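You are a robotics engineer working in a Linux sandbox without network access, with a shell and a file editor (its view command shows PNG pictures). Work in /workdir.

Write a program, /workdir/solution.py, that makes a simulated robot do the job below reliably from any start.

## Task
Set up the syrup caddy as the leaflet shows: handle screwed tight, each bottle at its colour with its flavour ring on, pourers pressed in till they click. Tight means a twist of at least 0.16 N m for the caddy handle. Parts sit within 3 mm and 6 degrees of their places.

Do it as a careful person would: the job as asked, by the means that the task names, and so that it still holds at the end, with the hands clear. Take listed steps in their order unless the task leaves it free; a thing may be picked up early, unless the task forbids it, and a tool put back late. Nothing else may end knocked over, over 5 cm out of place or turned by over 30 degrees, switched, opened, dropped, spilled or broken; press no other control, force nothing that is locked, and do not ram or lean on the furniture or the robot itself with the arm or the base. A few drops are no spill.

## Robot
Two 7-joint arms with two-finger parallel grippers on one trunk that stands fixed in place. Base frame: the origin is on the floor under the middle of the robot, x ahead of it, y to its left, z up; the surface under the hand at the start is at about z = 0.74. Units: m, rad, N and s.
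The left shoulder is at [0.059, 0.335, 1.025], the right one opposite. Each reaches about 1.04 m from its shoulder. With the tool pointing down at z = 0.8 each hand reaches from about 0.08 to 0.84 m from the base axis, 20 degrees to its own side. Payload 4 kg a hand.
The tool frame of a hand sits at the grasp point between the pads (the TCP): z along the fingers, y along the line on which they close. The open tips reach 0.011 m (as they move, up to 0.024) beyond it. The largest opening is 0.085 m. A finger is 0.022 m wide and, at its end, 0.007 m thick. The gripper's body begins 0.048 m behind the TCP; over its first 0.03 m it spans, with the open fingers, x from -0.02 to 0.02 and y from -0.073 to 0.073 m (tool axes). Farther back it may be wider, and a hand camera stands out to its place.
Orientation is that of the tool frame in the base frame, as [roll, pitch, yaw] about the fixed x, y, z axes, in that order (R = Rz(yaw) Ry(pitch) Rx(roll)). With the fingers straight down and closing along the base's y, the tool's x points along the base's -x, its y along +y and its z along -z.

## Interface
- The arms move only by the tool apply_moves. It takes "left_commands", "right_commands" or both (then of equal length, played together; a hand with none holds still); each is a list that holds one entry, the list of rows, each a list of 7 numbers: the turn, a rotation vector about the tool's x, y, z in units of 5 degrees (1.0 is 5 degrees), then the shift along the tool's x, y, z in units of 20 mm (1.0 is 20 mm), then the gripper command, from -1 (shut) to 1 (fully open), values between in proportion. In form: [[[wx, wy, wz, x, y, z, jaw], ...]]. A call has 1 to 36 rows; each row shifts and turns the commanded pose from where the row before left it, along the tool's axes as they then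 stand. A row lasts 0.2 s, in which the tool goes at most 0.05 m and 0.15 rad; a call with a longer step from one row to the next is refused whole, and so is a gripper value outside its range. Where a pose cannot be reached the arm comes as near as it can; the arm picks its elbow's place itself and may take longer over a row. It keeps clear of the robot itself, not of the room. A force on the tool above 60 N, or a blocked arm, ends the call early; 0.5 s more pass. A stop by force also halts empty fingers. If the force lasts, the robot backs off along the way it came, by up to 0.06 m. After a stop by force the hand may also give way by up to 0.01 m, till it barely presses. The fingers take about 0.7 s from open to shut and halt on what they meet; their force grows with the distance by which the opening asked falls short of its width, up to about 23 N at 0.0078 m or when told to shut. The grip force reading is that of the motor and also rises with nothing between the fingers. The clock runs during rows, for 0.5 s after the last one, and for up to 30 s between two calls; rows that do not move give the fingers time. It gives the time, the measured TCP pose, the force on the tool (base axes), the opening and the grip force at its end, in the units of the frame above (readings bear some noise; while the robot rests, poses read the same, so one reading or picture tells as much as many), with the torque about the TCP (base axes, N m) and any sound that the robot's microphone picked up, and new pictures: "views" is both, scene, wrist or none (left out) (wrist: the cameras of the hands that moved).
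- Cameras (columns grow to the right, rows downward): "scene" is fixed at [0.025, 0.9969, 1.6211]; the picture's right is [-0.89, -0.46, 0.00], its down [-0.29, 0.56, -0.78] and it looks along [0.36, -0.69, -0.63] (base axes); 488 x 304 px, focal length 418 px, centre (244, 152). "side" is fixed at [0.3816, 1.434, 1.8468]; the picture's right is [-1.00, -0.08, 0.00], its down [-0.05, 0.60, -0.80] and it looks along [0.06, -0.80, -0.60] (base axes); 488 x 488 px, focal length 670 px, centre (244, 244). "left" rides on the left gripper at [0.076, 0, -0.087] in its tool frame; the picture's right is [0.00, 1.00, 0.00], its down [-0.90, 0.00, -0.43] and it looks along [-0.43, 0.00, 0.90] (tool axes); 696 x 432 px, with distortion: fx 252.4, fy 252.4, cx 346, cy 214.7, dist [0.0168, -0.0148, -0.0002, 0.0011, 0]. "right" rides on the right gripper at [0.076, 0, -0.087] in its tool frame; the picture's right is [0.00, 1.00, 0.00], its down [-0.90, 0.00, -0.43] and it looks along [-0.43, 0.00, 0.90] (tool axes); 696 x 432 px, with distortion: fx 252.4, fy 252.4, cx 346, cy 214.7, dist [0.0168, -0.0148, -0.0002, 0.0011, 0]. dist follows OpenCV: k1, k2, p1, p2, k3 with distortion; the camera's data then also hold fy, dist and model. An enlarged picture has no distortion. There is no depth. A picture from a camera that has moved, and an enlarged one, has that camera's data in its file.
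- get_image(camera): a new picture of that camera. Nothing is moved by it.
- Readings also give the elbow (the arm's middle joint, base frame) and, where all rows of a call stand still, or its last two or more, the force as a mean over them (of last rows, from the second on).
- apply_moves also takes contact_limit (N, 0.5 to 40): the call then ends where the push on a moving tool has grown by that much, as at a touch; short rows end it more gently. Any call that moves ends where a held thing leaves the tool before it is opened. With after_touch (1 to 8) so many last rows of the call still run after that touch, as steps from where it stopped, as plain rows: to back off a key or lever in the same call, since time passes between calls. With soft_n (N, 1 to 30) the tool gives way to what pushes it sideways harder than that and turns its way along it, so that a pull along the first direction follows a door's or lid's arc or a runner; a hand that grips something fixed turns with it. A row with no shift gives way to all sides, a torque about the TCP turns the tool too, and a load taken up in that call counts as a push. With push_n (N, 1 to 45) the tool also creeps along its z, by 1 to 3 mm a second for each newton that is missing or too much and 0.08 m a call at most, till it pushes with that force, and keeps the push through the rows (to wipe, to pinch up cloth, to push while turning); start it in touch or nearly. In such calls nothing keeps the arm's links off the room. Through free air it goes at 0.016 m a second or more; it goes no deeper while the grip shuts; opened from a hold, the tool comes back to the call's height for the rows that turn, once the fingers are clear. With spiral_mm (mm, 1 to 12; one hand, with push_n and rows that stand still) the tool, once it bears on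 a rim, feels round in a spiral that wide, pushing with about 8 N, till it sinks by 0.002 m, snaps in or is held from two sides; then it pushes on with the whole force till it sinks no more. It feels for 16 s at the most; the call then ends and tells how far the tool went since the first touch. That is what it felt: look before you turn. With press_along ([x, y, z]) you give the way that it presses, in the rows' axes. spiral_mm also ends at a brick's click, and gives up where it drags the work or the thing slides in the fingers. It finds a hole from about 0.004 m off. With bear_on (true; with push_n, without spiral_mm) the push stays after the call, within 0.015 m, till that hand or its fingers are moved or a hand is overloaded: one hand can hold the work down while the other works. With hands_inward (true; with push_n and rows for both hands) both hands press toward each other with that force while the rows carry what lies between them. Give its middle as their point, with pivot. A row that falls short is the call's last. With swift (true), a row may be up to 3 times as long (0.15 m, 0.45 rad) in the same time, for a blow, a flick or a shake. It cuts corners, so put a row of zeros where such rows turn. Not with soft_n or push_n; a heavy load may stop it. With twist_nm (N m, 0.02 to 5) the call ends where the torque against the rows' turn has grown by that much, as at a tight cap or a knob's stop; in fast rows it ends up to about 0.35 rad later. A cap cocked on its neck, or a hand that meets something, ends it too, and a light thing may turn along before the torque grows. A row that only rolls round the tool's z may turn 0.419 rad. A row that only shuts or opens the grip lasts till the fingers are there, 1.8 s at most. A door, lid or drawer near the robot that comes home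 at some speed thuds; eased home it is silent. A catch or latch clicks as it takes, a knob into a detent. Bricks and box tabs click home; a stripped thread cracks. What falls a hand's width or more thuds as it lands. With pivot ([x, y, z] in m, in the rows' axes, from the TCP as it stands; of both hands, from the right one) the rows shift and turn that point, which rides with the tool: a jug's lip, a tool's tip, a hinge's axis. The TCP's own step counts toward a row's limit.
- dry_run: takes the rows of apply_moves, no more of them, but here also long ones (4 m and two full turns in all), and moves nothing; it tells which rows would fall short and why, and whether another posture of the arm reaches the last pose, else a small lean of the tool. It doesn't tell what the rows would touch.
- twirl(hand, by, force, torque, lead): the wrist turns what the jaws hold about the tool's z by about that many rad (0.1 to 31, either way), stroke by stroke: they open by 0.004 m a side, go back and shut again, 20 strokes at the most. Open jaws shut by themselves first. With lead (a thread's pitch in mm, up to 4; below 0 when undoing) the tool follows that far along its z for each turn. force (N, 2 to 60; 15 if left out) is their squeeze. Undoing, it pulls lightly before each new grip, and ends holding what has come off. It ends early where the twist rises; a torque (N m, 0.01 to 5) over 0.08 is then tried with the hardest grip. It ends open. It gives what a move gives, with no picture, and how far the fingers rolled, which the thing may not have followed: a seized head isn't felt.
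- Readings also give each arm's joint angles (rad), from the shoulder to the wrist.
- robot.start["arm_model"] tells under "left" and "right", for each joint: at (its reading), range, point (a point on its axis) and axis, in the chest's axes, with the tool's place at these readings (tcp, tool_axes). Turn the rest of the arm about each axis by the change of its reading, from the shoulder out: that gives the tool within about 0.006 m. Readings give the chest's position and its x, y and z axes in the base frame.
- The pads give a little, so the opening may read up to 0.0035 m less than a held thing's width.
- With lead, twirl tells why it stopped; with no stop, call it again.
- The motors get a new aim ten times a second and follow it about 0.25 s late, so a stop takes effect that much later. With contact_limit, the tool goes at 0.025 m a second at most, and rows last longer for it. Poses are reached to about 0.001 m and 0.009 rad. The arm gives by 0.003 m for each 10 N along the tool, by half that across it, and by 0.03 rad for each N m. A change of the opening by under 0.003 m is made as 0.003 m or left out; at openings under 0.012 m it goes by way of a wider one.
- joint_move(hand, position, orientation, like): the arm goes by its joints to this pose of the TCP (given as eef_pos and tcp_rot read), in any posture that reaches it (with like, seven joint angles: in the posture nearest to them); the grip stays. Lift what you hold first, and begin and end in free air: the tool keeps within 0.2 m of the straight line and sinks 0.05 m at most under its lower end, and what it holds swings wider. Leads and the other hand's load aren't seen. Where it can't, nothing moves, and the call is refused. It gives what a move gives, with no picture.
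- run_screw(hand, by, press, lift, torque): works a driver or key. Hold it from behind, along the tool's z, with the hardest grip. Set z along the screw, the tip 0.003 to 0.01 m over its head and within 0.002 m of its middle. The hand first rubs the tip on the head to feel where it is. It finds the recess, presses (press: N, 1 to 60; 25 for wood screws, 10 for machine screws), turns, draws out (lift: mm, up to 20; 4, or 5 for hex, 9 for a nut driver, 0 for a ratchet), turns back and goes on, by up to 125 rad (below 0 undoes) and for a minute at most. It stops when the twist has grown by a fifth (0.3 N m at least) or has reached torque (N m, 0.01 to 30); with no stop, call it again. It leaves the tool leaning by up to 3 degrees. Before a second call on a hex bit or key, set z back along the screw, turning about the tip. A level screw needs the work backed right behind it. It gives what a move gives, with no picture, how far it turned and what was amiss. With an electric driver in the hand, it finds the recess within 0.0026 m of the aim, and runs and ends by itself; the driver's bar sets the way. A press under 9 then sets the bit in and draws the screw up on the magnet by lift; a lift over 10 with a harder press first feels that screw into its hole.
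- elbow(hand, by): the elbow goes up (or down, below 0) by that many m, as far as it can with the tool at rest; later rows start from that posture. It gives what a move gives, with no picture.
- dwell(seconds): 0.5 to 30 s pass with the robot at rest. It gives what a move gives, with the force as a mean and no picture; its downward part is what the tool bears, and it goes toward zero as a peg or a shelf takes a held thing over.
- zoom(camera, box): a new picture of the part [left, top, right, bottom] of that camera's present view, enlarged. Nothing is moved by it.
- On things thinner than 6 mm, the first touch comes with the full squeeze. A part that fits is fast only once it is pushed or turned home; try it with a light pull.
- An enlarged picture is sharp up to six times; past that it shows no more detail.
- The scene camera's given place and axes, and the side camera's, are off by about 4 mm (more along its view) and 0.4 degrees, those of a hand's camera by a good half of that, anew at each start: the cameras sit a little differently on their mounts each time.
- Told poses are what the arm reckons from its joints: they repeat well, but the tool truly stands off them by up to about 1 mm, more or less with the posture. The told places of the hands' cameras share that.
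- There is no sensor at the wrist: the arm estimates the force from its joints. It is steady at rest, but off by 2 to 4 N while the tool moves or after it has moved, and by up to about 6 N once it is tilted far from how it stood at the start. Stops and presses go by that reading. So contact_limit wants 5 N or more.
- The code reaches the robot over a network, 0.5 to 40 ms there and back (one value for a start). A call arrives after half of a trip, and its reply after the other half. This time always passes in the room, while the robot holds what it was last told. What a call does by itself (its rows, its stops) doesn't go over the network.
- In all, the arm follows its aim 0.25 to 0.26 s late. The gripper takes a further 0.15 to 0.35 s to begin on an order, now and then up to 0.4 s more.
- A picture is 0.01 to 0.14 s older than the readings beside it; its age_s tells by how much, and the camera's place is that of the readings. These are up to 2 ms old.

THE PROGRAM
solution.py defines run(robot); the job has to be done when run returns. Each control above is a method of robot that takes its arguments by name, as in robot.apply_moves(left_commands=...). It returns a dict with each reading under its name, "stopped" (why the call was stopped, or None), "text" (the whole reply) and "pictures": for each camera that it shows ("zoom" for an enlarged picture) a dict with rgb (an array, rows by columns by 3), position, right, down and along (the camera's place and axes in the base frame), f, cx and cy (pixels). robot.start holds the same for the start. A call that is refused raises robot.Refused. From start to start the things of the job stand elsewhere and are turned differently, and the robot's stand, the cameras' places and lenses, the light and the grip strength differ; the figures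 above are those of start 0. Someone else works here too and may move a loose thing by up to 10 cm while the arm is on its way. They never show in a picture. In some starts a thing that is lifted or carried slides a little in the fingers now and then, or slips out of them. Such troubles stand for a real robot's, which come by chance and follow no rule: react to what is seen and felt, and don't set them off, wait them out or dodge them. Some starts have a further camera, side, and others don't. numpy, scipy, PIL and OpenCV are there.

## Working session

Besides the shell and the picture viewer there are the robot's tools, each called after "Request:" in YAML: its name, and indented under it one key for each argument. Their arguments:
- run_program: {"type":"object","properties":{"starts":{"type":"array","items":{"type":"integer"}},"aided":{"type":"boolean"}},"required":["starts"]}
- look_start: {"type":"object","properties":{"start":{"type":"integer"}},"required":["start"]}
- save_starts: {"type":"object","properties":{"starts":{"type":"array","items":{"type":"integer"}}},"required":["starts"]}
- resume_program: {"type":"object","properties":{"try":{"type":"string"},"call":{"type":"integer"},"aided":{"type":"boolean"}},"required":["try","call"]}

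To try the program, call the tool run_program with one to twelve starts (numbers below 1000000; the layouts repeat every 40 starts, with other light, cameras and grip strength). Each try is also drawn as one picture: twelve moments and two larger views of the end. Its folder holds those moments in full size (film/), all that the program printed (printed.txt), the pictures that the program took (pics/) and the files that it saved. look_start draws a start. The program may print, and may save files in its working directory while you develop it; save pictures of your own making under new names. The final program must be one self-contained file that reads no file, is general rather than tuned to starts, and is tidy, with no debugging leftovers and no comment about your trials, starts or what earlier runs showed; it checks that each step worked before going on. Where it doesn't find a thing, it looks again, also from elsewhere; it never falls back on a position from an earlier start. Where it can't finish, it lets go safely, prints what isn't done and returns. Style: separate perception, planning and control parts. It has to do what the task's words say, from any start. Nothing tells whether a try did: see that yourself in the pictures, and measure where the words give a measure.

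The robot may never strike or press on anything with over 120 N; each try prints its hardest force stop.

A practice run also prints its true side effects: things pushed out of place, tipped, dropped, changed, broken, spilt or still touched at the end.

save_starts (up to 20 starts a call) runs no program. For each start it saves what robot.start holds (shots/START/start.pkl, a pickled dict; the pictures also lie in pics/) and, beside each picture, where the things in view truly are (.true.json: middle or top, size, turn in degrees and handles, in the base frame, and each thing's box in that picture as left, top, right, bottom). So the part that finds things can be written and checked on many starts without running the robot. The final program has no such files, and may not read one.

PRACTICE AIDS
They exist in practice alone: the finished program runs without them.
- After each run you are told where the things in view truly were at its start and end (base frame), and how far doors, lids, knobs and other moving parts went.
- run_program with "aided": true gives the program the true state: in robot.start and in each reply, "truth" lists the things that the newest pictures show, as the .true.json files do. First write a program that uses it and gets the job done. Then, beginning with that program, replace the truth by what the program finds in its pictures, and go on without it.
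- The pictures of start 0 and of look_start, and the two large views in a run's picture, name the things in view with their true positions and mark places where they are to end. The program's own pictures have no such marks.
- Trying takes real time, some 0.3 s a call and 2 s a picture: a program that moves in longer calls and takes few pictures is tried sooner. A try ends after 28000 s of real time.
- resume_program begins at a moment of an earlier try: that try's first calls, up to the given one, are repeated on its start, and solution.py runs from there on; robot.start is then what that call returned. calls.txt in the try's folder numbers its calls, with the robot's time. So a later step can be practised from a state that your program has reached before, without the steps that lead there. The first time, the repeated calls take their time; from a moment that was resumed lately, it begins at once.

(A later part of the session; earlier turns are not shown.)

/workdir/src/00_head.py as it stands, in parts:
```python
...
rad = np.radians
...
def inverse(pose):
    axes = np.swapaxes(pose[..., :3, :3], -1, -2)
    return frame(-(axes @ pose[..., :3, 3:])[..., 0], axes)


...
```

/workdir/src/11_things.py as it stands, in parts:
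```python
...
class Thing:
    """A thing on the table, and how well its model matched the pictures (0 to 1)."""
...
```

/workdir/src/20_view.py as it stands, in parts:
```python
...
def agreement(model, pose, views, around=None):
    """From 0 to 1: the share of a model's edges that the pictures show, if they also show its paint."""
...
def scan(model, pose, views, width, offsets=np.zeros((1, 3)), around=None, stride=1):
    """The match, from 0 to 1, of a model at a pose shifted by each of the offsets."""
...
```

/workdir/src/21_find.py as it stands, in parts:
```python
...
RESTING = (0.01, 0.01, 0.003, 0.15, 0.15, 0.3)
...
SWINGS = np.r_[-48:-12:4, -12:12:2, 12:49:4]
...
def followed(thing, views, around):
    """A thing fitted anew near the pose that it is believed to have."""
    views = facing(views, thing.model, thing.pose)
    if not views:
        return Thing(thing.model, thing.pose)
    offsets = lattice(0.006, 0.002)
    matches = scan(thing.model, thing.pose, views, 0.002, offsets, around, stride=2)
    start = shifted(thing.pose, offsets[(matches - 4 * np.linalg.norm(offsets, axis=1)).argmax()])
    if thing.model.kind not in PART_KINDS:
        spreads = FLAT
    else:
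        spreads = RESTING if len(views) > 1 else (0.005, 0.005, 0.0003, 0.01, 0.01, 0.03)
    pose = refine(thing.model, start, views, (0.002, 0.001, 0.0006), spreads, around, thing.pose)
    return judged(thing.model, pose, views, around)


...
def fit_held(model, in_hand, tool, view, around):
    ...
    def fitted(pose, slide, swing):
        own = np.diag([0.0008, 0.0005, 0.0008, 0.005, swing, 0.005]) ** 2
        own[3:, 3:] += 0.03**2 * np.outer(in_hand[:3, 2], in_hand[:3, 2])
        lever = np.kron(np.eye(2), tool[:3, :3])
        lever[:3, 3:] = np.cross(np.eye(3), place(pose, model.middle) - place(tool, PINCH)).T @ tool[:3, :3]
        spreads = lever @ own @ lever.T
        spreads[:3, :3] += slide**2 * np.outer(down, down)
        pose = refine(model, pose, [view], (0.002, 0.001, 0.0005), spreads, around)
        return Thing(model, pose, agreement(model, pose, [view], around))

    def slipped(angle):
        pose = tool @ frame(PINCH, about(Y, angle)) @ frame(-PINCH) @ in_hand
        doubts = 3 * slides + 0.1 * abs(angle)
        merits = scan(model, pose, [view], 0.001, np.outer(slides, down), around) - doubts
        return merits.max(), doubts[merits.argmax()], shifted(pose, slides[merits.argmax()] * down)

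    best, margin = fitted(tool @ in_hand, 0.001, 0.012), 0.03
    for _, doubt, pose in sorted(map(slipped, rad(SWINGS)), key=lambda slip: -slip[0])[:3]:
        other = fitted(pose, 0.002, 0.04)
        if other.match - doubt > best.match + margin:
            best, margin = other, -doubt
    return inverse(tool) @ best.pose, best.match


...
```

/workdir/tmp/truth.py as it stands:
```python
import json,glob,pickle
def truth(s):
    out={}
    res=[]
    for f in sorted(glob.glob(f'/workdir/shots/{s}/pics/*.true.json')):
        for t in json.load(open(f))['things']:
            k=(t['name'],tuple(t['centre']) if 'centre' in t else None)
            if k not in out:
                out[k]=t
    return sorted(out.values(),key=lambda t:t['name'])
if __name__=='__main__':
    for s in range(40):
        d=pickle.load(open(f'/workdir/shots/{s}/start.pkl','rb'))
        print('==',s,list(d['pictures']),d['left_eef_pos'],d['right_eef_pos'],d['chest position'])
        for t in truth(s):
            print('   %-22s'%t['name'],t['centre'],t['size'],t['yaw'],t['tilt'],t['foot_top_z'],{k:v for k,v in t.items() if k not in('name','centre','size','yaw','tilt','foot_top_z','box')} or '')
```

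```bash
cd /workdir; cat src/40_hand.py src/41_scout.py
```

```text
# ======================================================================================
# Control
# ======================================================================================

SIDES = ("left", "right")
FULL_OPENING = 0.085
WIDE_BOX = [128, 0, 568, 273]
PADS_BOX = [190, 230, 510, 428]


class Trouble(Exception):
    """A step did not go as planned."""


class Refusal(Trouble):
    """The robot would not take a call."""


class Missing(Trouble):
    """A part is nowhere to be seen."""


@dataclass
class Load:
    """A part in the fingers, and its pose in the tool frame."""

    name: str
    model: Model
    grip: Grip
    in_hand: np.ndarray


class Hand:
    """One arm with its gripper and its camera, as the robot's controls offer them."""

    def __init__(self, robot, readings, side):
        self.robot, self.readings, self.side = robot, readings, side
        self.opening, self.load, self.clicks = FULL_OPENING, None, 0
        picture = robot.start["pictures"][side]
        self.gains, self.mount = [white_balance(picture["rgb"])], np.eye(4)
        self.lens = picture["f"], np.array([picture["cx"], picture["cy"]]), np.array(picture["rgb"].shape[1::-1])
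        self.camera = inverse(self.pose) @ View(picture, np.ones(3)).pose

    @property
    def pose(self):
        axes = Rotation.from_euler("xyz", self.readings[f"{self.side}_tcp_rot"]).as_matrix()
        return frame(self.readings[f"{self.side}_eef_pos"], axes)

    @property
    def joints(self):
        return np.array(self.readings[f"{self.side}_joint angles"])

    @property
    def width(self):
        return self.readings[f"{self.side}_grip_width"]

    @property
    def shape(self):
        if self.load:
            return laden_hand(self.load.grip.width, self.load.model, self.load.in_hand)
        return empty_hand(round(self.width, 3))

    def _call(self, control, **arguments):
        try:
            reply = getattr(self.robot, control)(**arguments)
        except self.robot.Refused as refusal:
            raise Refusal(f"{control} was refused: {refusal}") from None
        self.readings.update(reply)
        self.clicks += bool(re.search(r"heard:.*(snap|click)", reply["text"]))
        return reply

    def _play(self, rows, **options):
        jaw = float(np.clip(2 * self.opening / FULL_OPENING - 1, -1, 1))
        commands = [[[float(value) for value in row] + [jaw] for row in rows]]
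        return self._call("apply_moves", **{f"{self.side}_commands": commands}, **options)

    def _rows(self, target, step, swing):
        start = self.pose
        spin, shift = turn_vector(start[:3, :3].T @ target[:3, :3]), target[:3, 3] - start[:3, 3]
        count = int(np.clip(np.ceil(max(np.linalg.norm(shift) / step, np.linalg.norm(spin) / swing)), 1, 36))
        return [np.r_[spin / count / rad(5), shift / count / 0.02 @ start[:3, :3] @ turn(spin * i / count)]
                for i in range(count)]

    def travel(self, pose, joints):
        reply = self._call("joint_move", hand=self.side, position=pose[:3, 3].tolist(), like=joints.tolist(),
                           orientation=Rotation.from_matrix(pose[:3, :3]).as_euler("xyz").tolist())
        if reply["stopped"] or gap(self.pose, pose)[0] > 0.01:
            raise Trouble(f"the arm did not arrive: {reply['stopped']}")

    def push(self, target, step, limit=None):
        """Go straight toward a pose until the force has grown by the limit."""
        return self._play(self._rows(target, step, 0.1), **({"contact_limit": limit} if limit else {}))

    def slide(self, target, step=0.02, limit=None, tolerance=0.002):
        """Go straight to a pose, which must be reached; with a load it is the load's foot that counts."""
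        point, stops = self.load.in_hand[:3, 3] if self.load else np.zeros(3), 0
        for moves in range(5):
            miss = place(target, point) - place(self.pose, point)
            distance, turned = np.linalg.norm(miss), gap(self.pose, target)[1] < 0.015
            if distance < tolerance and turned or stops == 2 or moves == 4:
                break
            aim = shifted(self.pose, 0.7 * miss) if moves and distance < 0.003 and turned else target
            stops += bool(self.push(aim, step, limit)["stopped"])
        if distance > tolerance + 0.002:
            raise Trouble("the hand was held up on its way")

    def set_opening(self, opening):
        self.opening = opening
        self._play([np.zeros(6)])
        if opening and abs(self.width - opening) > 0.004:
            self._play([np.zeros(6)] * 3)

    def feel_for_hole(self, force):
        """Bear down and feel round in a spiral till the held part sinks in."""
        return self._play([np.zeros(6)] * 5, push_n=force, spiral_mm=4, press_along=(-self.pose[2, :3]).tolist())

    def run_down(self, torque):
        return self._call("twirl", hand=self.side, by=30, force=15, torque=torque, lead=1.0)

    def twist(self, torque):
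        """Roll on about the tool's axis, bearing down, till the torque has grown by so much."""
        return self._play([0.3 * np.eye(6)[2]] * 30, push_n=15, twist_nm=torque)

    def picture(self, box):
        return self._call("zoom", camera=self.side, box=[int(edge) for edge in box])["pictures"]["zoom"]

    def view_of(self, picture):
        """A view from a picture that was taken in the hand's present pose."""
        fingers = Solid.union(gripper_blocks(self.width)).at(self.pose)
        return View(picture, np.median(self.gains, axis=0), self.mount, fingers)

    def wide_view(self):
        picture = self.picture(WIDE_BOX)
        self.gains.append(white_balance(picture["rgb"]))
        return self.view_of(picture)

    def close_view(self, points, margin):
        """An enlarged view that holds the points and a margin about them."""
        focal, centre, size = self.lens
        local = place(inverse(self.pose @ self.camera), points)
        depth = np.maximum(local[:, 2:], 0.03)
        pixels, border = centre + focal * local[:, :2] / depth, focal * margin / depth
        low, high = np.clip((pixels - border).min(0), 0, size), np.clip((pixels + border).max(0), 0, size)
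        half = size / 2 * np.clip(((high - low) / size).max(), 1 / 6, 0.98)
        middle = np.clip((low + high) / 2, half, size - half)
        return self.view_of(self.picture(np.r_[middle - half, middle + half]))

    def calibrate(self):
        """Find how the camera sits on the hand from a picture of the open pads."""
        self.set_opening(FULL_OPENING)
        self.mount = np.eye(4)
        self.mount = camera_mount(self.view_of(self.picture(PADS_BOX)), self.pose)


class Mover:
    """Moves the arms about the scene on planned ways, one at a time."""

    def __init__(self, hands, planner):
        self.hands, self.planner = hands, planner

    def other(self, hand):
        return next(other for other in self.hands.values() if other is not hand)

    def space(self, hand):
        other = self.other(hand)
        return self.planner.space(hand.side, other=self.planner.arms[other.side].solid(other.joints))

    def is_at(self, hand, joints):
        tools = self.planner.arms[hand.side].forward(np.array([hand.joints, joints]))[0]
        return np.abs(hand.joints - joints).max() < 0.4 and np.less(gap(*tools), (0.004, 0.02)).all()

    def is_parked(self, hand):
        return self.is_at(hand, self.planner.homes[hand.side])

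    def withdraw(self, hand):
        """Come out from among the things into free air."""
        way = self.space(hand).corridor(hand.pose, hand.joints, hand.shape)
        hand.slide(way[0] if way else shifted(hand.pose, 0.05 * Z))

    def _travel(self, hand, joints, pose=None, splits=2):
        """One straight joint move; where the robot refuses it, it is made in halves."""
        pose = self.planner.arms[hand.side].forward(joints[None])[0][0] if pose is None else pose
        try:
            hand.travel(pose, joints)
        except Refusal:
            if not splits:
                raise
            self._travel(hand, (hand.joints + joints) / 2, None, splits - 1)
            self._travel(hand, joints, pose, splits - 1)

    def _route(self, hand, joints, pose=None):
        if self.is_at(hand, joints):
            return
        self.withdraw(hand)
        upright = hand.load.in_hand if hand.load and hand.load.model.kind == "bottle" else None
        route = self.space(hand).route(hand.joints, joints, hand.shape, self.planner.homes[hand.side], upright)
        if route is None:
            raise Trouble("no free way was found for the arm")
        for posture in route[:-1]:
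            self._travel(hand, posture)
        self._travel(hand, joints, pose)

    def park(self, hand):
        self._route(hand, self.planner.homes[hand.side])

    def go(self, hand, pose, joints):
        self.park(self.other(hand))
        self._route(hand, joints, pose)


SEEN = {"caddy": 0.3, "board": 0.2, "leaflet": 0.3, "handle": 0.38, "ring": 0.45, "bottle": 0.36, "pourer": 0.4}
SURE = {"handle": 0.5, "ring": 0.55, "bottle": 0.45, "pourer": 0.52}
SURVEY = [(-0.05, 0.10, 10, 15), (0.12, 0.16, 25, 28), (0.12, 0.32, -20, 28), (-0.05, 0.32, -30, 18)]
NEAR_EDGE_SURVEY = [(-0.2, 0.42, -40, 15), (-0.2, 0.12, 0, 12)]


def is_seen(thing, share=1.0):
    return thing.match >= share * SEEN[thing.model.kind]


def is_sure(thing):
    return thing.match >= SURE[thing.model.kind]


class Scout:
    """Takes the hands' cameras to where they are needed, and keeps the scene up to date."""

    def __init__(self, hands, scene, planner, mover):
        self.hands, self.scene, self.planner, self.mover = hands, scene, planner, mover
        self.surveys = 0

    def _aim(self, point, distance, bearing, tilt, sides=SIDES, **options):
        """Bring a free hand's camera to bear on a point; the hand that is out already is preferred."""
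        free = {side: (hand.joints, round(hand.width, 3), 0.8 * self.mover.is_parked(hand))
                for side, hand in self.hands.items() if not hand.load and side in sides}
        for scale in (1.0, 1.25, 1.5):
            found = self.planner.viewpoint(point, scale * distance, rad(bearing), rad(tilt), free, **options)
            if found:
                self.mover.go(self.hands[found[0]], *found[1:])
                return self.hands[found[0]]
        raise Trouble("no viewpoint was found")

    def _survey(self):
        """Wide views of the whole table; each survey looks from somewhat other ways."""
        views, swing = [], (0, 30, -30)[self.surveys % 3]
        for side, sign in zip(SIDES, (1, -1)):
            for x, y, bearing, tilt in SURVEY + NEAR_EDGE_SURVEY * (self.surveys > 0):
                point = self.scene.origin + (x, sign * y, 0.03)
                with contextlib.suppress(Trouble):
                    views.append(self._aim(point, 0.38, sign * (bearing + swing), tilt, [side]).wide_view())
        self.surveys += 1
        self._check_fixtures(views)
        return views

    def _find_caddy(self, start_views):
        views = start_views
        for x, y in ((0.55, 0.15), (0.55, -0.15), (0.65, 0.0), (0.45, 0.0)):
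            caddy = find_fixture(CADDY, views[-2:], (0.58, 0.03), (0.2, 0.3), 0.008)
            if is_seen(caddy):
                return caddy
            views = views + [self._aim(np.array([x, y, TABLE_Z]), 0.42, 0, 15).wide_view()]
        raise Trouble("the caddy was not found")

    def _check_fixtures(self, views):
        """Find again those of the large things that the views show to be gone from their places."""
        for name, thing in list(self.scene.things.items()):
            near = [view for view in views if view.sees_past_hand(place(thing.pose, thing.model.skin)).mean() > 0.6]
            if name not in PARTS and near:
                found = followed(thing, near, self.scene.around(name))
                if not is_seen(found, 1.2):
                    moved = find_fixture(thing.model, near, thing.middle, 0.12, 0.008, heading_of(thing.pose[:3, 0]))
                    found = moved if moved.match > found.match + 0.05 else found
                if is_seen(found):
                    self.scene.update(name, found)

    def _leads(self, name, views, centre, reach, wanted=1):
        """The likely poses of a part, best first."""
        model = POURER_BODY if PARTS[name] is POURER else PARTS[name]
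        points = self.scene.search_points(name, centre, reach)
        leads = find_parts(model, views, points, self.scene.around(name), wanted)
        return [Thing(PARTS[name], lead.pose, lead.match) for lead in leads if lead.match > 0.15]

    def take_stock(self, start_views):
        """Find everything on the table, and have a closer look at what is not plain."""
        self.scene.furnish(self._find_caddy(start_views))
        views = self._survey()
        for name, (model, offset) in FIXTURES.items():
            self.scene.things[name] = find_fixture(model, views, self.scene.origin + offset, (0.08, 0.1), 0.01)
        self.scene.flavours = label_order(self.scene.things["caddy"], views)
        views += start_views
        for name in PARTS:
            if name not in self.scene.things:
                alike = [other for other in PARTS if PARTS[other] is PARTS[name]]
                leads = self._leads(name, views, self.scene.origin, (0.4, 0.6), len(alike))
                self.scene.things.update(zip(alike, leads))
        for name in sorted(PARTS, key=lambda name: (PARTS[name].kind != "bottle", "pourer" in name)):
            if name not in self.scene.things or not is_sure(self.scene.things[name]):
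                with contextlib.suppress(Trouble):
                    self.locate(name, views)

    def inspect(self, name):
        """Look closely at a part from two sides, in doubt from three; it is forgotten if it is not there."""
        found, views, around = self.scene.things[name], [], self.scene.around(name)
        found = Thing(POURER_BODY, found.pose) if found.model is POURER else found
        for bearing in (35, -35, 0):
            points = place(found.pose, PARTS[name].hull)
            hand = self._aim(points.mean(0), 0.21 + PARTS[name].radius / 2, bearing, 36, ignore=name,
                             apart_from=[view.eye for view in views])
            views.append(hand.close_view(points, 0.03))
            if len(views) > 1:
                found = refound(found, views, around)
                if is_sure(found) or not is_seen(found, 0.7):
                    break
        if not is_seen(found):
            del self.scene.things[name]
            return False
        found = with_spout(found, views, around) if found.model is POURER_BODY else found
        self.scene.update(name, levelled(found, views, around))
        return True

    def _pursue(self, name, views, centre, reach):
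        """Follow up the leads to a part that the views give."""
        for lead in self._leads(name, views, centre, reach)[:3]:
            self.scene.things[name] = lead
            if self.inspect(name):
                return True
        return False

    def look_round(self, point):
        views = [self._aim(point, 0.36, bearing, 22).wide_view() for bearing in (-40, 40)]
        self._check_fixtures(views)
        return views

    def look_at_caddy(self):
        return self.look_round(self.scene.things["caddy"].middle)

    def locate(self, name, views=None):
        """A part's true pose: looked for where it was, then near there, then all over the table."""
        last = self.scene.things.get(name)
        if last and self.inspect(name) or views and self._pursue(name, views, self.scene.origin, (0.4, 0.6)):
            return self.scene.things[name]
        spot = last and np.r_[last.middle[:2], TABLE_Z + 0.03]
        if last and self._pursue(name, self.look_round(spot), spot, 0.17):
            return self.scene.things[name]
        for _ in range(2):
            if self._pursue(name, self._survey(), self.scene.origin, (0.4, 0.65)):
                return self.scene.things[name]
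        raise Missing(f"the {name} was not found")
```

```bash
cd /workdir; cat src/42_handler.py src/50_job.py; cat dev/trace.py dev/build.sh
```

```text
TOUCH, PRESS = 7, 26
EMPTY = 0.003


def seating_pose(tool, in_hand, socket):
    """The tool pose, near the given one, that puts a held part on its socket's seat."""
    axes = (tool @ in_hand)[:3, :3]
    axes = swing_to(axes[:, 2], socket.pose[:3, 2]) @ axes
    if socket.keyed and abs(heading_of(socket.pose[:3, :3].T @ axes[:, 0])) < rad(12):
        axes = socket.pose[:3, :3]
    return frame(socket.pose[:3, 3], axes) @ inverse(in_hand)


class Handler:
    """Picks parts up and puts them down, looking and feeling at each stage."""

    def __init__(self, hands, scene, planner, mover, scout):
        self.hands, self.scene, self.planner, self.mover, self.scout = hands, scene, planner, mover, scout

    def check_hold(self, hand):
        """A part that has left the fingers is noted as being on the table under them."""
        load = hand.load
        if hand.width < EMPTY:
            below = np.r_[place(hand.pose @ load.in_hand, load.model.middle)[:2], TABLE_Z]
            self.scene.things[load.name], hand.load = Thing(load.model, frame(below)), None
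            raise Trouble(f"the {load.name} slipped out of the fingers")

    def _glance(self, hand, name):
        """See that a part is still in its place, and take in how it stands from where the hand is."""
        believed = self.scene.things[name]
        view = hand.close_view(place(believed.pose, believed.model.hull), 0.012)
        if facing([view], believed.model, believed.pose):
            found = followed(believed, [view], self.scene.around(name))
            if not is_seen(found, 0.6):
                raise Trouble(f"the {name} is no longer where it was")
            self.scene.update(name, found)

    def take_hold(self, name, visit):
        """Go to a part, see that it is still there, and shut the fingers on it."""
        hand, grip = self.hands[visit.side], visit.grip
        planned = place(self.scene.things[name].pose, grip.height * Z)
        self.mover.withdraw(hand)
        hand.set_opening(grip.width + JAW_PLAY)
        self.mover.go(hand, visit.outer, visit.joints)
        if gap(visit.outer, visit.pose)[0] > visit.rise + 0.02:
            self._glance(hand, name)
        hand.slide(shifted(visit.pose, visit.rise * Z), limit=TOUCH + 2)
        self._glance(hand, name)
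        pose = shifted(visit.pose, place(self.scene.things[name].pose, grip.height * Z) - planned)
        hand.slide(shifted(pose, visit.rise * Z), tolerance=0.001)
        hand.slide(pose, 0.005, TOUCH, tolerance=0.001)
        hand.set_opening(0.0)
        if not -grip.give - 0.002 < hand.width - grip.width < 0.003:
            hand.set_opening(grip.width + JAW_PLAY)
            raise Trouble(f"the fingers missed the {name}")
        return hand

    def pick(self, name, visit):
        """Take hold of a part and lift it; the shutting fingers have centred it between them."""
        hand = self.take_hold(name, visit)
        thing = self.scene.things.pop(name)
        in_hand = inverse(hand.pose) @ thing.pose
        held_at = place(in_hand, visit.grip.height * Z) * (1, 0, 1)
        axes = swing_to(in_hand[:3, 2], unit(in_hand[:3, 2] * (1, 0, 1))) @ in_hand[:3, :3]
        hand.load = Load(name, thing.model, visit.grip, frame(held_at - visit.grip.height * axes[:, 2], axes))
        hand.slide(shifted(hand.pose, visit.rise * Z), 0.01)
        self._sight_load(hand)
        return hand

    def release(self, hand, grip, rise):
        hand.set_opening(grip.width + JAW_PLAY)
        hand.slide(shifted(hand.pose, rise * Z), 0.01)

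    def let_go(self, hand, rise):
        """Leave the held part where it is and rise from it."""
        load, hand.load = hand.load, None
        self.scene.things[load.name] = Thing(load.model, hand.pose @ load.in_hand)
        self.release(hand, load.grip, rise)

    def _sight_load(self, hand):
        """Measure how the part lies in the fingers."""
        self.check_hold(hand)
        load = hand.load
        view = hand.close_view(place(hand.pose @ load.in_hand, load.model.hull), 0.012)
        self.check_hold(hand)
        if 0.002 < load.grip.width - hand.width < load.grip.give and load.model is POURER:
            view = view.widened(hand.pose, load.grip.width, hand.width)
        in_hand, match = fit_held(load.model, load.in_hand, hand.pose, view, self.scene.around())
        if match > 0.6 * SEEN[load.model.kind]:
            load.in_hand = in_hand

    def _sight_caddy(self, hand):
        """Measure where the caddy stands from where the laden hand is, and tell whether it was seen."""
        caddy, load = self.scene.things["caddy"], hand.load
        view = hand.close_view(place(caddy.pose, caddy.model.skin), 0.004)
        around = Solid.union([self.scene.around("caddy"), load.model.solid.at(hand.pose @ load.in_hand)])
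        found = followed(caddy, [view], around)
        if is_seen(found):
            self.scene.update("caddy", found)
        return is_seen(found)

    def _lower(self, hand, seated, beyond):
        """Go down till the part bears on something, and tell how far it then is above its seat."""
        for _ in range(3):
            start = hand.pose[2, 3]
            hand.push(shifted(hand.pose, (seated[2, 3] - beyond - start) * Z), 0.002, TOUCH)
            if hand.pose[2, 3] - seated[2, 3] < 0.004 or start - hand.pose[2, 3] < 0.001:
                break
        self.check_hold(hand)
        return hand.pose[2, 3] - seated[2, 3]

    def _insert(self, hand, socket):
        """Line the part up over its socket and lower it onto the seat, feeling for the hole if need be."""
        seated = seating_pose(hand.pose, hand.load.in_hand, socket)
        hand.slide(shifted(seated, (socket.depth + 0.006) * Z), 0.005, TOUCH, tolerance=0.0007)
        left = self._lower(hand, seated, 0.008 if socket.depth else 0.02)
        if left > 0.6 * socket.depth > 0:
            hand.feel_for_hole(9)
            left = self._lower(hand, seated, 0.008)
        return -0.006 < left < 0.6 * socket.depth or not socket.depth

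    def _seat(self, hand, visit, find_socket):
        """Close in on a socket and seat the part; false where what is seen calls for a new plan."""
        for tries in range(4):
            self._sight_load(hand)
            if find_socket().depth and not self._sight_caddy(hand):
                self.mover.withdraw(hand)
                self.scout.look_at_caddy()
                return False
            seated = seating_pose(visit.pose, hand.load.in_hand, find_socket())
            if np.greater(gap(seated, visit.pose), (0.015, rad(15))).any():
                return False
            if not tries:
                hand.slide(shifted(seated, visit.rise * Z), 0.01, TOUCH + 2)
            elif self._insert(hand, find_socket()):
                return True
            else:
                hand.slide(shifted(hand.pose, (seated[2, 3] + visit.rise - hand.pose[2, 3]) * Z), 0.01)
        raise Trouble(f"the {hand.load.name} would not go in")

    def put(self, hand, find_socket):
        """Carry the held part to a socket and seat it there; the fingers stay shut."""
        for _ in range(4):
            visit = self.planner.placing(hand.side, hand.load, find_socket(), hand.joints)
            if not visit:
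                break
            self.mover.go(hand, visit.outer, visit.joints)
            if self._seat(hand, visit, find_socket):
                return visit
        raise Trouble(f"no way was found to put the {hand.load.name} in its place")

    def press(self, hand):
        hand.push(shifted(hand.pose, -0.025 * Z), 0.0007, PRESS)

    def set_down(self, hand):
        """Leave the held part safely on the bare table."""
        name = hand.load.name
        for lying in (True, False) if hand.load.model.kind in ("handle", "pourer") else (False, True):
            for socket in self.planner.free_spots(name, hand.pose[:3, 3], lying):
                if hand.load and self.planner.placing(hand.side, hand.load, socket, hand.joints):
                    with contextlib.suppress(Trouble):
                        self.let_go(hand, self.put(hand, lambda: socket).rise + 0.02)
        if hand.load:
            hand.push(shifted(hand.pose, (TABLE_Z - hand.pose[2, 3]) * Z), 0.01, TOUCH)
            self.let_go(hand, 0.05)


# ======================================================================================
# The job
# ======================================================================================

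TRIES = 6
SPOUT_TOLERANCE = rad(2.5)
RUN_DOWN_TORQUE, TIGHT_TORQUES = 0.12, (0.32, 0.26)


def seat_error(thing, socket):
    """How far a part is beside its seat and above it, or endless values if it leans."""
    offset = thing.pose[:3, 3] - socket.pose[:3, 3]
    return (np.linalg.norm(offset[:2]), offset[2]) if tilt_of(thing.pose) < rad(8) else (np.inf, np.inf)


class Job:
    """The leaflet's steps in their order, each checked and tried again where it failed."""

    def __init__(self, robot):
        readings, start = dict(robot.start), robot.start
        chest = frame(start["chest position"], np.array(start["chest axes"]).T)
        self.hands = {side: Hand(robot, readings, side) for side in SIDES}
        self.scene = Scene()
        self.planner = Planner({side: Arm(start["arm_model"][side], chest) for side in SIDES}, self.scene)
        self.mover = Mover(self.hands, self.planner)
        self.scout = Scout(self.hands, self.scene, self.planner, self.mover)
        self.handler = Handler(self.hands, self.scene, self.planner, self.mover, self.scout)
        self.start_pictures = start["pictures"]
        self.fast, self.pourers, self.done = set(), {}, set()

    def steps(self):
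        order = [self.scene.flavours[cup] for cup in (1, 2, 0, 3)]
        return [("handle", None)] + [(kind, flavour) for kind in ("bottle", "ring", "pourer") for flavour in order]

    def do(self):
        for hand in self.hands.values():
            hand.calibrate()
        self.scout.take_stock([hand.view_of(self.start_pictures[side]) for side, hand in self.hands.items()])
        for _ in range(3):
            for kind, flavour in self.steps():
                before = {"ring": "bottle", "pourer": "ring"}.get(kind)
                if (kind, flavour) not in self.done and (not before or (before, flavour) in self.done):
                    self._persist(kind, flavour)
            self._review()
            if len(self.done) == len(self.steps()):
                break

    def _review(self):
        """Look over the whole caddy; steps whose parts do not show in their places are opened again."""
        views = self.scout.look_at_caddy()
        for kind, flavour in list(self.done):
            name = self._name(kind, flavour)
            if not is_seen(followed(self.scene.things[name], views, self.scene.around(name)), 0.7):
                self.done.remove((kind, flavour))

    def _persist(self, kind, flavour):
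        failures = 0
        for _ in range(2 * TRIES):
            self.planner.variety = 0.4 * failures
            try:
                if self._advance(kind, flavour):
                    self.done.add((kind, flavour))
                    break
            except Trouble as trouble:
                print(f"{flavour or 'caddy'} {kind}: {trouble}")
                failures += TRIES if isinstance(trouble, Missing) else 1
                self.make_safe()
                if failures >= TRIES:
                    break
        self.planner.variety = 0.0

    def _name(self, kind, flavour):
        """The part for a step; the pourers are all alike, and the standing, near ones go first."""
        if kind != "pourer":
            return f"{flavour} {kind}" if flavour else kind
        if flavour not in self.pourers:
            free = [name for name in PARTS if PARTS[name] is POURER and name not in self.pourers.values()]
            self.pourers[flavour] = min(free, key=lambda name: (
                (tilt_of(self.scene.things[name].pose) > rad(20), self.scene.things[name].pose[0, 3])
                if name in self.scene.things else (2, 0.0)))
        return self.pourers[flavour]

    def _advance(self, kind, flavour):
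        """Look at a part and do the next thing that it needs; true once it needs nothing."""
        name, find_socket = self._name(kind, flavour), functools.partial(self.scene.socket, kind, flavour)
        thing = self.scout.locate(name)
        beside, above = seat_error(thing, find_socket())
        if abs(above) < 0.007 < beside < 0.11:
            del self.scene.things[name]
            self.scout.look_at_caddy()
            self.scene.update(name, thing)
            beside, above = seat_error(thing, find_socket())
        angle = wrapped(heading_of(find_socket().pose[:3, 0]) - heading_of(thing.pose[:3, 0]))
        if max(beside, abs(above)) > 0.007:
            self._bring(name, find_socket)
        elif kind == "handle" and (name not in self.fast or above > 0.003):
            self._screw_tight()
        elif kind == "pourer" and (name not in self.fast or abs(angle) > SPOUT_TOLERANCE):
            self._finish_pourer(name, angle)
        else:
            thing.pose = find_socket().pose
            return True
        return False

    def _bring(self, name, find_socket):
        """Take a part to its socket, or else to a spot from which that can be done."""
        thing = self.scene.things[name]
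        plan = self.planner.transfer(name, [find_socket()])
        for lying in (True,) if thing.model.kind in ("handle", "pourer") else (False, True):
            plan = plan or self.planner.transfer(name, self.planner.free_spots(name, thing.middle, lying))
        if not plan:
            raise Trouble(f"no grasp was found for the {name}")
        visit, socket = plan
        self.fast.discard(name)
        hand = self.handler.pick(name, visit)
        with self._listening(hand, name):
            visit = self.handler.put(hand, find_socket if socket.depth else lambda: socket)
            if socket.keyed:
                self.handler.press(hand)
            self.handler.let_go(hand, visit.rise)

    @contextlib.contextmanager
    def _listening(self, hand, name):
        """A pourer that is heard to click while the hand works on it is fast."""
        clicks = hand.clicks
        try:
            yield
        finally:
            if hand.clicks > clicks and PARTS[name] is POURER:
                self.fast.add(name)

    def _take_from_above(self, name, angle):
        plan = self.planner.twisting(name, angle)
        if not plan:
            raise Trouble(f"the {name} cannot be reached from above")
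        return self.handler.take_hold(name, plan[0]), *plan

    def _screw_tight(self):
        hand, visit, _ = self._take_from_above("handle", 0.0)
        for _ in range(4):
            if hand.run_down(RUN_DOWN_TORQUE)["stopped"]:
                break
        hand.set_opening(0.0)
        if any("torque" in (hand.twist(torque)["stopped"] or "") for torque in TIGHT_TORQUES):
            self.fast.add("handle")
        self.handler.release(hand, visit.grip, 0.04)

    def _finish_pourer(self, name, angle):
        """Turn the spout toward the labels, and press the pourer in if it has not clicked."""
        hand, visit, angle = self._take_from_above(name, angle)
        thing = self.scene.things[name]
        axis = frame(thing.pose[:3, 3])
        with self._listening(hand, name):
            for part in np.diff(np.linspace(0, angle, 2 + int(abs(angle) / 0.5))):
                motion = axis @ frame(axes=about(Z, part)) @ inverse(axis)
                hand.slide(motion @ hand.pose)
                thing.pose = motion @ thing.pose
            if name not in self.fast:
                self.handler.press(hand)
            self.handler.release(hand, visit.grip, visit.rise)

    def make_safe(self):
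        """Put down what is held, open the fingers and bring the hands into free air."""
        for hand in self.hands.values():
            with contextlib.suppress(Trouble):
                if hand.load:
                    self.handler.check_hold(hand)
                    self.handler.set_down(hand)
            with contextlib.suppress(Trouble):
                if not hand.load and hand.opening == 0:
                    hand.set_opening(min(hand.width + JAW_PLAY, FULL_OPENING))
                self.mover.withdraw(hand)

    def finish(self):
        self.make_safe()
        for hand in self.hands.values():
            with contextlib.suppress(Trouble):
                self.mover.park(hand)
        undone = [f"{flavour or 'caddy'} {kind}" for kind, flavour in self.steps() if (kind, flavour) not in self.done]
        print("Not done: " + ", ".join(undone) if undone else "The caddy is set up.")


def run(robot):
    job = Job(robot)
    try:
        job.do()
    except Trouble as trouble:
        print(trouble)
    finally:
        job.finish()


# ---------------------------------------------------------------- development tracing
import time as _time, pickle as _pickle, traceback as _tb, os as _os
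np.set_printoptions(precision=4, suppress=True, linewidth=220)
_LOG = open('log.txt', 'w'); _S = dict(t=0.0, n=0, truth=[], depth=0, views=[], review=0, troubles=0, wall=_time.time(), where={}, cpu=_time.process_time())
def log(*a): print('%6.1f #%-3d' % (_S['t'], _S['n']), ' ' * _S['depth'], *a, file=_LOG, flush=True)
_H = {'handle': 0.08, 'bottle': 0.058, 'ring': 0.0075, 'pourer': 0.036}
def _tname(m):
    return {'handle': 'caddy handle', 'bottle': m.tone + ' syrup bottle', 'ring': m.tone + ' flavour ring', 'pourer': 'pourer', 'caddy': 'syrup caddy'}.get(m.kind)
def desc(th):
    if th is None: return 'None'
    m = th.model; c = place(th.pose, np.array([0, 0, _H[m.kind]]) if m.kind in _H else np.array([-0.007, 0, 0.022]) * (m.kind == 'caddy'))
    s = '%s/%s m%.2f %s t%.0f h%.0f' % (m.kind, m.tone[:3], th.match, c.round(4), np.degrees(tilt_of(th.pose)), np.degrees(heading_of(th.pose[:3, 0] if tilt_of(th.pose) < 0.2 else th.pose[:3, 2])))
    tt = [t for t in _S['truth'] if t['name'] == _tname(m)]
    if tt:
        t = min(tt, key=lambda t: np.linalg.norm(c - t['centre'])); s += ' ERR%s t%d y%d' % (((c - t['centre']) * 1e3).round(1), t['tilt'], t['yaw'] + 90)
    return s
class _Abort(Exception): pass
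MAX_T, MAX_TROUBLES = 2600, 12
def _moves(rep):
    for t in rep['truth']:
        if t['name'] == 'pourer': continue
        c = np.array(t['centre']); old = _S['where'].get(t['name']); _S['where'][t['name']] = c
        held = any(np.linalg.norm(c - rep[h + '_eef_pos']) < 0.12 for h in SIDES if h + '_eef_pos' in rep)
        if old is not None and np.linalg.norm(c - old) > 0.008 and not held and (c[2] < 0.815 or abs(c[2] - old[2]) < 0.004): log('MOVED', t['name'], old, '->', c, 'tilt', t['tilt'])
class _Proxy:
    def __init__(s, r): s.r, s.start, s.Refused = r, r.start, r.Refused
    def __getattr__(s, k):
        def f(**kw):
            try: rep = getattr(s.r, k)(**kw)
            except s.r.Refused as e: log('REFUSED', k, kw if k != 'apply_moves' else '', e); raise
            _S['n'] += 1; _S['t'] = rep.get('time', _S['t'])
            if rep.get('truth'): _S['truth'] = rep['truth']; _moves(rep)
            if _S['t'] > MAX_T or _S['troubles'] > MAX_TROUBLES: raise _Abort()
            if k not in ('zoom', 'get_image'):
                h = kw.get('hand') or ('left' if 'left_commands' in kw else 'right')
                extra = [l for l in rep['text'].split('\n') if not l.startswith(('left_', 'right_', 'time:', 'chest', 'left joints', 'right joints', 'stops so far', 'hardest'))]
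                opts = {a: b for a, b in kw.items() if a in ('contact_limit', 'push_n', 'spiral_mm', 'twist_nm', 'torque')}
                if extra or opts or VERBOSE:
                    log('.', k[:5], h[0], opts or '', np.array(rep[h + '_eef_pos']), 'F', rep[h + '_contact_force'], 'Tz', rep[h + '_torque'][2], 'w', rep[h + '_grip_width'], rep[h + '_grip_force'], ' | '.join(e.split('; the commanded')[0].replace('the force on the tool changed by as much as was asked', 'touch') for e in extra))
                if k == 'joint_move' and np.abs(np.array(rep[h + '_joint angles']) - kw['like']).max() > 0.3: log('POSTURE', np.array(rep[h + '_joint angles']) - kw['like'])
            return rep
        return f
VERBOSE = False
def _wrap(owner, name, before=None, after=None):
    g = globals() if owner is None else None
    f = g[name] if g else getattr(owner, name)
    def w(*a, **k):
        t = _time.process_time(); _S['review'] = name == '_review' or _S['review'] and name != '_advance'
        if before: log('>', name, before(*a, **k)); _S['depth'] += 1
        try: r = f(*a, **k)
        except Trouble as e:
            if not getattr(e, 'told', 0): log('!! TROUBLE in', name, e); e.told = 1; _S['troubles'] += 1
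            raise
        finally: _S['depth'] -= bool(before)
        if after:
            o = after(r, *a, **k)
            if o is not None: log('=', name, o, '(%.1fs)' % (_time.process_time() - t) if _time.process_time() - t > 1 else '')
        return r
    if g: g[name] = w
    else: setattr(owner, name, w)
def _visit(v):
    if not v: return 'NONE'
    return '%s h%.3f at %s lean %.0f cam%+.1f out %s' % (v.side, v.grip.height, v.pose[:3, 3].round(3), 180 - np.degrees(tilt_of(v.pose)), v.pose[2, 0], (v.outer[:3, 3] - v.pose[:3, 3]).round(3))
def _keep(tag, views, things, around=None):
    """Save the views with their fits for offline work."""
    _os.makedirs('fits', exist_ok=True); rec = dict(tag=tag, truth=_S['truth'], around=around and around.fields, things=[(t.model.kind, t.model.tone, t.pose, t.match) for t in things], views=[v._rec for v in views])
    _pickle.dump(rec, open('fits/%03d_%s.pkl' % (_S['n'], tag), 'wb'))
_vinit = View.__init__
def _vi(self, picture, gain, mount=np.eye(4), hand=None):
    _vinit(self, picture, gain, mount, hand)
    p = {k: v for k, v in picture.items() if k != 'rgb'}; p['jpg'] = cv2.imencode('.jpg', picture['rgb'], [1, 96])[1]
    self._rec = (p, gain, mount, hand and hand.fields)
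View.__init__ = _vi
_wrap(Job, '_advance', lambda s, k, f: '=================== %s %s' % (k, f))
_wrap(Job, '_screw_tight', lambda s: ''); _wrap(Job, '_finish_pourer', lambda s, n, a: '%s %.1f' % (n, np.degrees(a))); _wrap(Job, 'make_safe', lambda s: '')
_wrap(Scout, 'take_stock', lambda *a: '', lambda r, s, v: '\n    '.join([str(s.scene.flavours)] + [n + ' ' + desc(t) for n, t in s.scene.things.items()]))
_wrap(Scout, '_survey', lambda s: '', lambda r, s: (_keep('survey', r, []), len(r))[1]); _wrap(Scout, 'look_round', lambda s, p: p)
_wrap(Scout, '_leads', None, lambda r, s, n, *a: n + ' ' + ' ; '.join('%.2f %s t%.0f' % (t.match, t.middle.round(3), np.degrees(tilt_of(t.pose))) for t in r))
_wrap(Scout, 'inspect', None, lambda r, s, n: n + ' ' + desc(s.scene.things.get(n)))
_wrap(None, 'followed', None, lambda r, t, v, a: (_keep('followed', v, [t, r], a), desc(r) + ' d%s' % ((r.middle - t.middle) * 1e3).round(1))[1] if len(v) == 1 or _S['review'] or t.model.kind == 'caddy' else None)
_wrap(None, 'refound', None, lambda r, t, v, a: (_keep('refound', v, [t, r], a), desc(r))[1])
_wrap(None, 'fit_held', None, lambda r, m, i, tool, v, a: (_keep('held', [v], [Thing(m, tool @ i), Thing(m, tool @ r[0], r[1]), Thing(PADS, tool)], a), desc(Thing(m, tool @ r[0], r[1])) + ' d%s %.1fdeg' % (((r[0] - i)[:3, 3] * 1e3).round(1), np.degrees(gap(i, r[0])[1])))[1])
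_wrap(Planner, 'transfer', None, lambda r, s, n, k: (_visit(r[0]) + ' -> %s %s' % ('caddy' if r[1].depth else 'TABLE', r[1].pose[:3, 3].round(3))) if r else 'NONE')
_wrap(Planner, 'placing', None, lambda r, *a: _visit(r)); _wrap(Planner, 'twisting', None, lambda r, *a: _visit(r[0]) + ' by %.0f' % np.degrees(r[1]) if r else 'NONE')
_wrap(Space, 'route', None, lambda r, *a: 'NONE' if r is None else None if len(r) == 1 else '%d legs' % len(r))
_wrap(Handler, 'pick', lambda s, n, v: n); _wrap(Handler, 'put', lambda s, h, f: ''); _wrap(Handler, 'set_down', lambda s, h: ''); _wrap(Handler, '_lower', None, lambda r, *a: '%.1f mm' % (r * 1e3)); _wrap(Job, '_review', lambda s: '', lambda r, s: 'done %d' % len(s.done))
_wrap(Hand, 'travel'); _wrap(Hand, 'slide'); _wrap(Hand, 'calibrate', None, lambda r, s: (s.mount[:3, 3] * 1e3).round(1))
_run = run
def run(robot):
    try: _run(_Proxy(robot))
    except _Abort: log('ABORT'); print('ABORT')
    except Exception: log(_tb.format_exc()); raise
    finally: log('END cpu %.0f wall %.0f' % (_time.process_time() - _S['cpu'], _time.time() - _S['wall']))
#!/bin/sh
cd /workdir
if [ "$1" = final ]; then cat src/*.py > solution.py; else cat src/*.py dev/trace.py $1 > solution.py; fi
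python3 -m pyflakes solution.py 2>/dev/null; python3 -m py_compile solution.py && wc -l solution.py
```

```bash
cd /workdir; cp -r src tmp/src_018b; python3 - <<'EOF'
import re
def sub(path, old, new, count=1):
    s = open(path).read()
    assert old in s, (path, old)
    open(path, 'w').write(s.replace(old, new, count))

# ---- find
f = 'src/21_find.py'
sub(f, '''spreads = RESTING if len(views) > 1 else (0.005, 0.005, 0.0003, 0.01, 0.01, 0.03)''',
       '''spreads = RESTING if len(views) > 1 else (0.005, 0.005, 0.0003, 0.01, 0.01, 0.15)''')
sub(f, '''        return Thing(model, pose, agreement(model, pose, [view], around))

''', '''        match = agreement(model, pose, [view], around)
        return (match + scan(model, pose, [view], 0.0007, around=around)[0]) / 2, Thing(model, pose, match)

''')
sub(f, '''    best, margin = fitted(tool @ in_hand, 0.001, 0.012), 0.03
    for _, doubt, pose in sorted(map(slipped, rad(SWINGS)), key=lambda slip: -slip[0])[:3]:
        other = fitted(pose, 0.002, 0.04)
        if other.match - doubt > best.match + margin:
            best, margin = other, -doubt
    return inverse(tool) @ best.pose, best.match
''', '''    merit, best = fitted(tool @ in_hand, 0.001, 0.012)
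    to_beat = merit + 0.03
    for _, doubt, pose in sorted(map(slipped, rad(SWINGS)), key=lambda slip: -slip[0])[:3]:
        merit, other = fitted(pose, 0.002, 0.04)
        if merit - doubt > to_beat:
            to_beat, best = merit - doubt, other
    return inverse(tool) @ best.pose, best.match
''')
EOF
cat tmp/t14.py; cat tmp/t11.py; cat dev/pv.py; ls; ls runs 2>/dev/null | tail
```

```text
exec(open('/workdir/dev/pv.py').read())
_H = {'handle': 0.08, 'bottle': 0.058, 'ring': 0.0075, 'pourer': 0.036}
def tname(m): return {'handle': 'caddy handle', 'bottle': m.tone + ' syrup bottle', 'ring': m.tone + ' flavour ring', 'pourer': 'pourer', 'caddy': 'syrup caddy'}.get(m.kind)
def err(th,T):
    m=th.model; c=place(th.pose,np.array([0,0,_H[m.kind]]) if m.kind in _H else np.array([-0.007,0,0.022]))
    tt=[t for t in T if t['name']==tname(m)]
    if not tt: return 999,99,None
    t=min(tt,key=lambda t:np.linalg.norm(c-t['centre']))
    tl=np.degrees(tilt_of(th.pose)); dt=abs(tl-t['tilt'])
    if m.kind=='ring': dt=min(dt,abs(180-tl-t['tilt']))
    return np.linalg.norm(c-t['centre'])*1e3,dt,t
if __name__=='__main__':
  tag=sys.argv[1]; out={}
  for f in sorted(glob.glob(f'/workdir/runs/018_*/fits/*_{tag}.pkl')):
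    V,Th,A,T=load(f); th=Th[1]
    if not tname(th.model): continue
    m=POURER_BODY if th.model is POURER and tag=='refound' else th.model
    e,dt,t=err(th,T); ed=agreement(m,th.pose,V,A); to=judged(m,th.pose,V,A).match
    good=e<6 and dt<9
    out.setdefault((m.kind,good),[]).append((round(ed,2),round(to,2),round(th.match,2),f.split('_start')[1].replace('/fits/',':')[:-5-len(tag)],round(e),round(dt)))
  for k in sorted(out):
    v=sorted(out[k],reverse=not k[1]); a=np.array([x[:3] for x in v],float)
    print(k,len(v),'edge',np.percentile(a[:,0],[0,10,50,100]).round(2),'tone',np.percentile(a[:,1],[0,10,50,100]).round(2),'old',np.percentile(a[:,2],[0,50,100]).round(2))
    print('     ',' '.join('%s=%.2f/%.2f(%dmm,%d)'%(x[3],x[0],x[1],x[4],x[5]) for x in v[:5]))
exec(open('/workdir/dev/pv.py').read())
H={'handle':0.08,'bottle':0.058,'ring':0.0075,'pourer':0.036}
def tname(m): return {'handle':'caddy handle','bottle':m.tone+' syrup bottle','ring':m.tone+' flavour ring','pourer':'pourer'}[m.kind]
rng=np.random.default_rng(0); res={}
for f in sorted(sum([glob.glob(f'/workdir/runs/{r}/fits/*held.pkl') for r in sys.argv[1:]],[])):
    r=pickle.load(open(f,'rb')); k,t,p,_=r['things'][0]; m=MODELS[k,t]
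    c=place(p,H[k]*Z); tt=[x for x in r['truth'] if x['name']==tname(m)]
    if not tt: continue
    x=min(tt,key=lambda x:np.linalg.norm(c-x['centre'])); e=c-x['centre']
    if np.abs(e).max()>0.003 or abs(np.degrees(tilt_of(p))-x['tilt'])>1.6 or len(res.get((k,'none'),[]))>=12: continue
    v,T,A,_,w=held(f); V=[v]; tool=T[2].pose; ih=inverse(tool)@p
    ih0,m0=fit_held(m,ih,tool,V[0],A)
    res.setdefault((k,'none'),[]).append((gap(ih0,ih)[0]*1e3,np.degrees(gap(ih0,ih)[1]),m0))
    if gap(ih0,ih)[0]>0.004: print('FALSE',f[14:],gap(ih0,ih)); ih0=ih
    for tag,s,a in (('s4',.004,0),('s9',.009,0),('a5',0,5),('a15',0,15),('s5a5',.005,5)):
        a=rad(a)*rng.choice([-1,1]); pinch=0.013*Z
        bel=frame(pinch,about(Y,-a))@frame(-pinch)@shifted(ih0,s*tool[2,:3]*(1,0,1))
        got,mm=fit_held(m,bel,tool,V[0],A); d=tool[:3,:3]@(got[:3,3]-ih0[:3,3])
        res.setdefault((k,tag),[]).append((np.linalg.norm(d[:2])*1e3,np.degrees(gap(got,ih0)[1]),abs(d[2])*1e3))
for k,v in sorted(res.items()):
    v=np.array(v); print(k,len(v),'med',np.median(v,0).round(2),'max',v.max(0).round(1),v.min(0)[2].round(2),'bad %d'%(v[:,0]>3).sum())
import glob,pickle,sys,time
sys.path.insert(0,'/workdir/tmp')
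for _f in sorted(glob.glob('/workdir/src/*.py')): exec(compile(open(_f).read(),_f,'exec'))
from mont import mont
from truth import truth
np.set_printoptions(precision=4,suppress=True,linewidth=200)
STARTS=[42,48,49,51,53,58,64,68,69,72,73,74]
def recs(s): return pickle.load(open(f'/workdir/runs/012_start{s}/recs.pkl','rb'))
def tcp(r,h=None):
    h=h or r['hand']; return frame(r['state'][h+'_eef_pos'],Rotation.from_euler('xyz',r['state'][h+'_tcp_rot']).as_matrix())
def draw(view,things,around=None,img=None,k=1):
    if img is None:
        img=cv2.cvtColor(np.clip(view.colour*(255/FULL_SCALE),0,255).astype(np.uint8),cv2.COLOR_RGB2BGR)
        if k!=1: img=cv2.resize(img,None,fx=k,fy=k,interpolation=cv2.INTER_CUBIC)
    for m,T in things:
        p=Probes(m,T,view,around)
        if not len(p.points): continue
        _,px,n=p.normals(T)
        for q,nn,s,l,w in zip(px,n,p.sign,p.roles,p.weight):
            c=(0,0,255) if l==2 else (255,0,255) if l else (0,255,0) if s else (255,255,0) if w>0.5 else (255,120,0)
            cv2.circle(img,tuple((((q+0.5)*k-0.5)*8).round().astype(int).tolist()),8,c,-1,cv2.LINE_AA,3)
    return img
def setup(R):
    gain={h:np.median([white_balance(r['rgb']) for r in R if r['hand']==h and r['name'] in('start','survey')],0) for h in('left','right')}
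    mount={r['hand']:camera_mount(View(r,gain[r['hand']]),tcp(r)) for r in R if r['name']=='fingers'}
    return lambda r:View(r,gain[r['hand']],mount[r['hand']],Solid.union(gripper_blocks(r['state'][r['hand']+'_grip_width'])).at(tcp(r)))
def tru(R):
    out={}
    for r in R:
        for t in r['truth'] or []: out.setdefault((t['name'],tuple(np.round(t['centre'],2))),t)
    return list(out.values())

MODELS={('handle','brown'):HANDLE,('pourer','black'):POURER,('caddy','label'):CADDY,('pads','black'):PADS,('leaflet','white'):LEAFLET,('board','wood'):POURER_BOARD,**{('bottle',f):BOTTLES[f] for f in FLAVOURS},**{('ring',f):RINGS[f] for f in FLAVOURS}}
def load(f):
    r=pickle.load(open(f,'rb')); V=[]
    for p,gain,mount,hand in r['views']:
        p=dict(p); p['rgb']=cv2.imdecode(p['jpg'],1); V.append(View(p,gain,mount,hand and Solid(*hand)))
    return V,[Thing(MODELS[k,t],p,m) for k,t,p,m in r['things']],r['around'] and Solid(*r['around']),r['truth']

def held(f):
    V,T,A,tr=load(f); v=V[0]; tool=T[2].pose
    w=2*abs(place(inverse(tool),v.hand.centres[1])[1])-0.007
    if T[0].model is POURER and 0.002<0.0296-w<0.008: v=v.widened(tool,0.0296,w)
    return v,T,A,tr,w
__pycache__
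dev
pics
runs
shots
solution.py
src
start0
tmp
014_start0
014_start19
014_start6
015_start0
015_start19
016_start19
017_start19
018_start1
018_start25
018_start26
```

```bash
cd /workdir; export OMP_NUM_THREADS=1 OPENBLAS_NUM_THREADS=1; time python3 tmp/t11.py '018_*' 2>&1 | tail -40
```

```text
FALSE 018_start1/fits/820_held.pkl (np.float64(0.0063926833237628634), np.float64(0.008065770929522608))
('bottle', 'a15') 12 med [0.23 0.67 0.29] max [12.5  6.8  0.8] 0.01 bad 1
('bottle', 'a5') 12 med [0.23 0.4  0.57] max [9.3 5.1 1.2] 0.08 bad 2
('bottle', 'none') 12 med [0.56 0.14 0.79] max [1.4 0.4 0.8] 0.49 bad 0
('bottle', 's4') 12 med [0.2  0.15 0.39] max [11.7  6.6  3.9] 0.12 bad 1
('bottle', 's5a5') 12 med [0.22 0.34 0.69] max [4.7 2.7 5.4] 0.18 bad 1
('bottle', 's9') 12 med [0.14 0.14 0.23] max [50.  31.5 23.5] 0.03 bad 1
('handle', 'a15') 9 med [2.9  1.21 0.19] max [89.8 38.9 28.3] 0.05 bad 3
('handle', 'a5') 9 med [0.14 0.35 0.12] max [2.9 1.1 0.5] 0.01 bad 0
('handle', 'none') 9 med [0.47 0.2  0.69] max [1.6 0.5 0.8] 0.56 bad 0
('handle', 's4') 9 med [0.22 0.15 0.23] max [2.8 1.2 4.1] 0.01 bad 0
('handle', 's5a5') 9 med [1.04 0.49 0.16] max [3.2 1.3 3.3] 0.02 bad 1
('handle', 's9') 9 med [0.07 0.13 0.37] max [2.8 1.2 9. ] 0.01 bad 0
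('pourer', 'a15') 12 med [0.32 0.47 0.27] max [ 8.2 15.   6.3] 0.01 bad 2
('pourer', 'a5') 12 med [0.36 0.65 0.25] max [2.7 5.1 6.5] 0.02 bad 0
('pourer', 'none') 12 med [0.72 0.35 0.81] max [6.4 6.9 0.9] 0.45 bad 2
('pourer', 's4') 12 med [0.68 0.33 0.98] max [2.9 5.3 6.4] 0.21 bad 0
('pourer', 's5a5') 12 med [0.35 0.42 0.21] max [ 8.1 18.4  6.6] 0.02 bad 3
('pourer', 's9') 12 med [0.13 0.36 0.22] max [2.4 7.3 6.4] 0.03 bad 0
('ring', 'a15') 12 med [0.13 0.43 0.15] max [ 3.  15.1  0.9] 0.01 bad 1
('ring', 'a5') 12 med [0.12 0.17 0.09] max [0.3 1.2 0.5] 0.01 bad 0
('ring', 'none') 12 med [0.52 0.12 0.77] max [1.4 1.2 0.8] 0.74 bad 0
('ring', 's4') 12 med [0.09 0.1  0.07] max [0.2 1.3 0.5] 0.0 bad 0
('ring', 's5a5') 12 med [0.08 0.2  0.08] max [1.  4.5 1. ] 0.0 bad 0
('ring', 's9') 12 med [0.09 0.1  0.05] max [0.2 1.3 0.5] 0.0 bad 0
real	2m23.877s
user	1m41.561s
sys	0m42.120s
```

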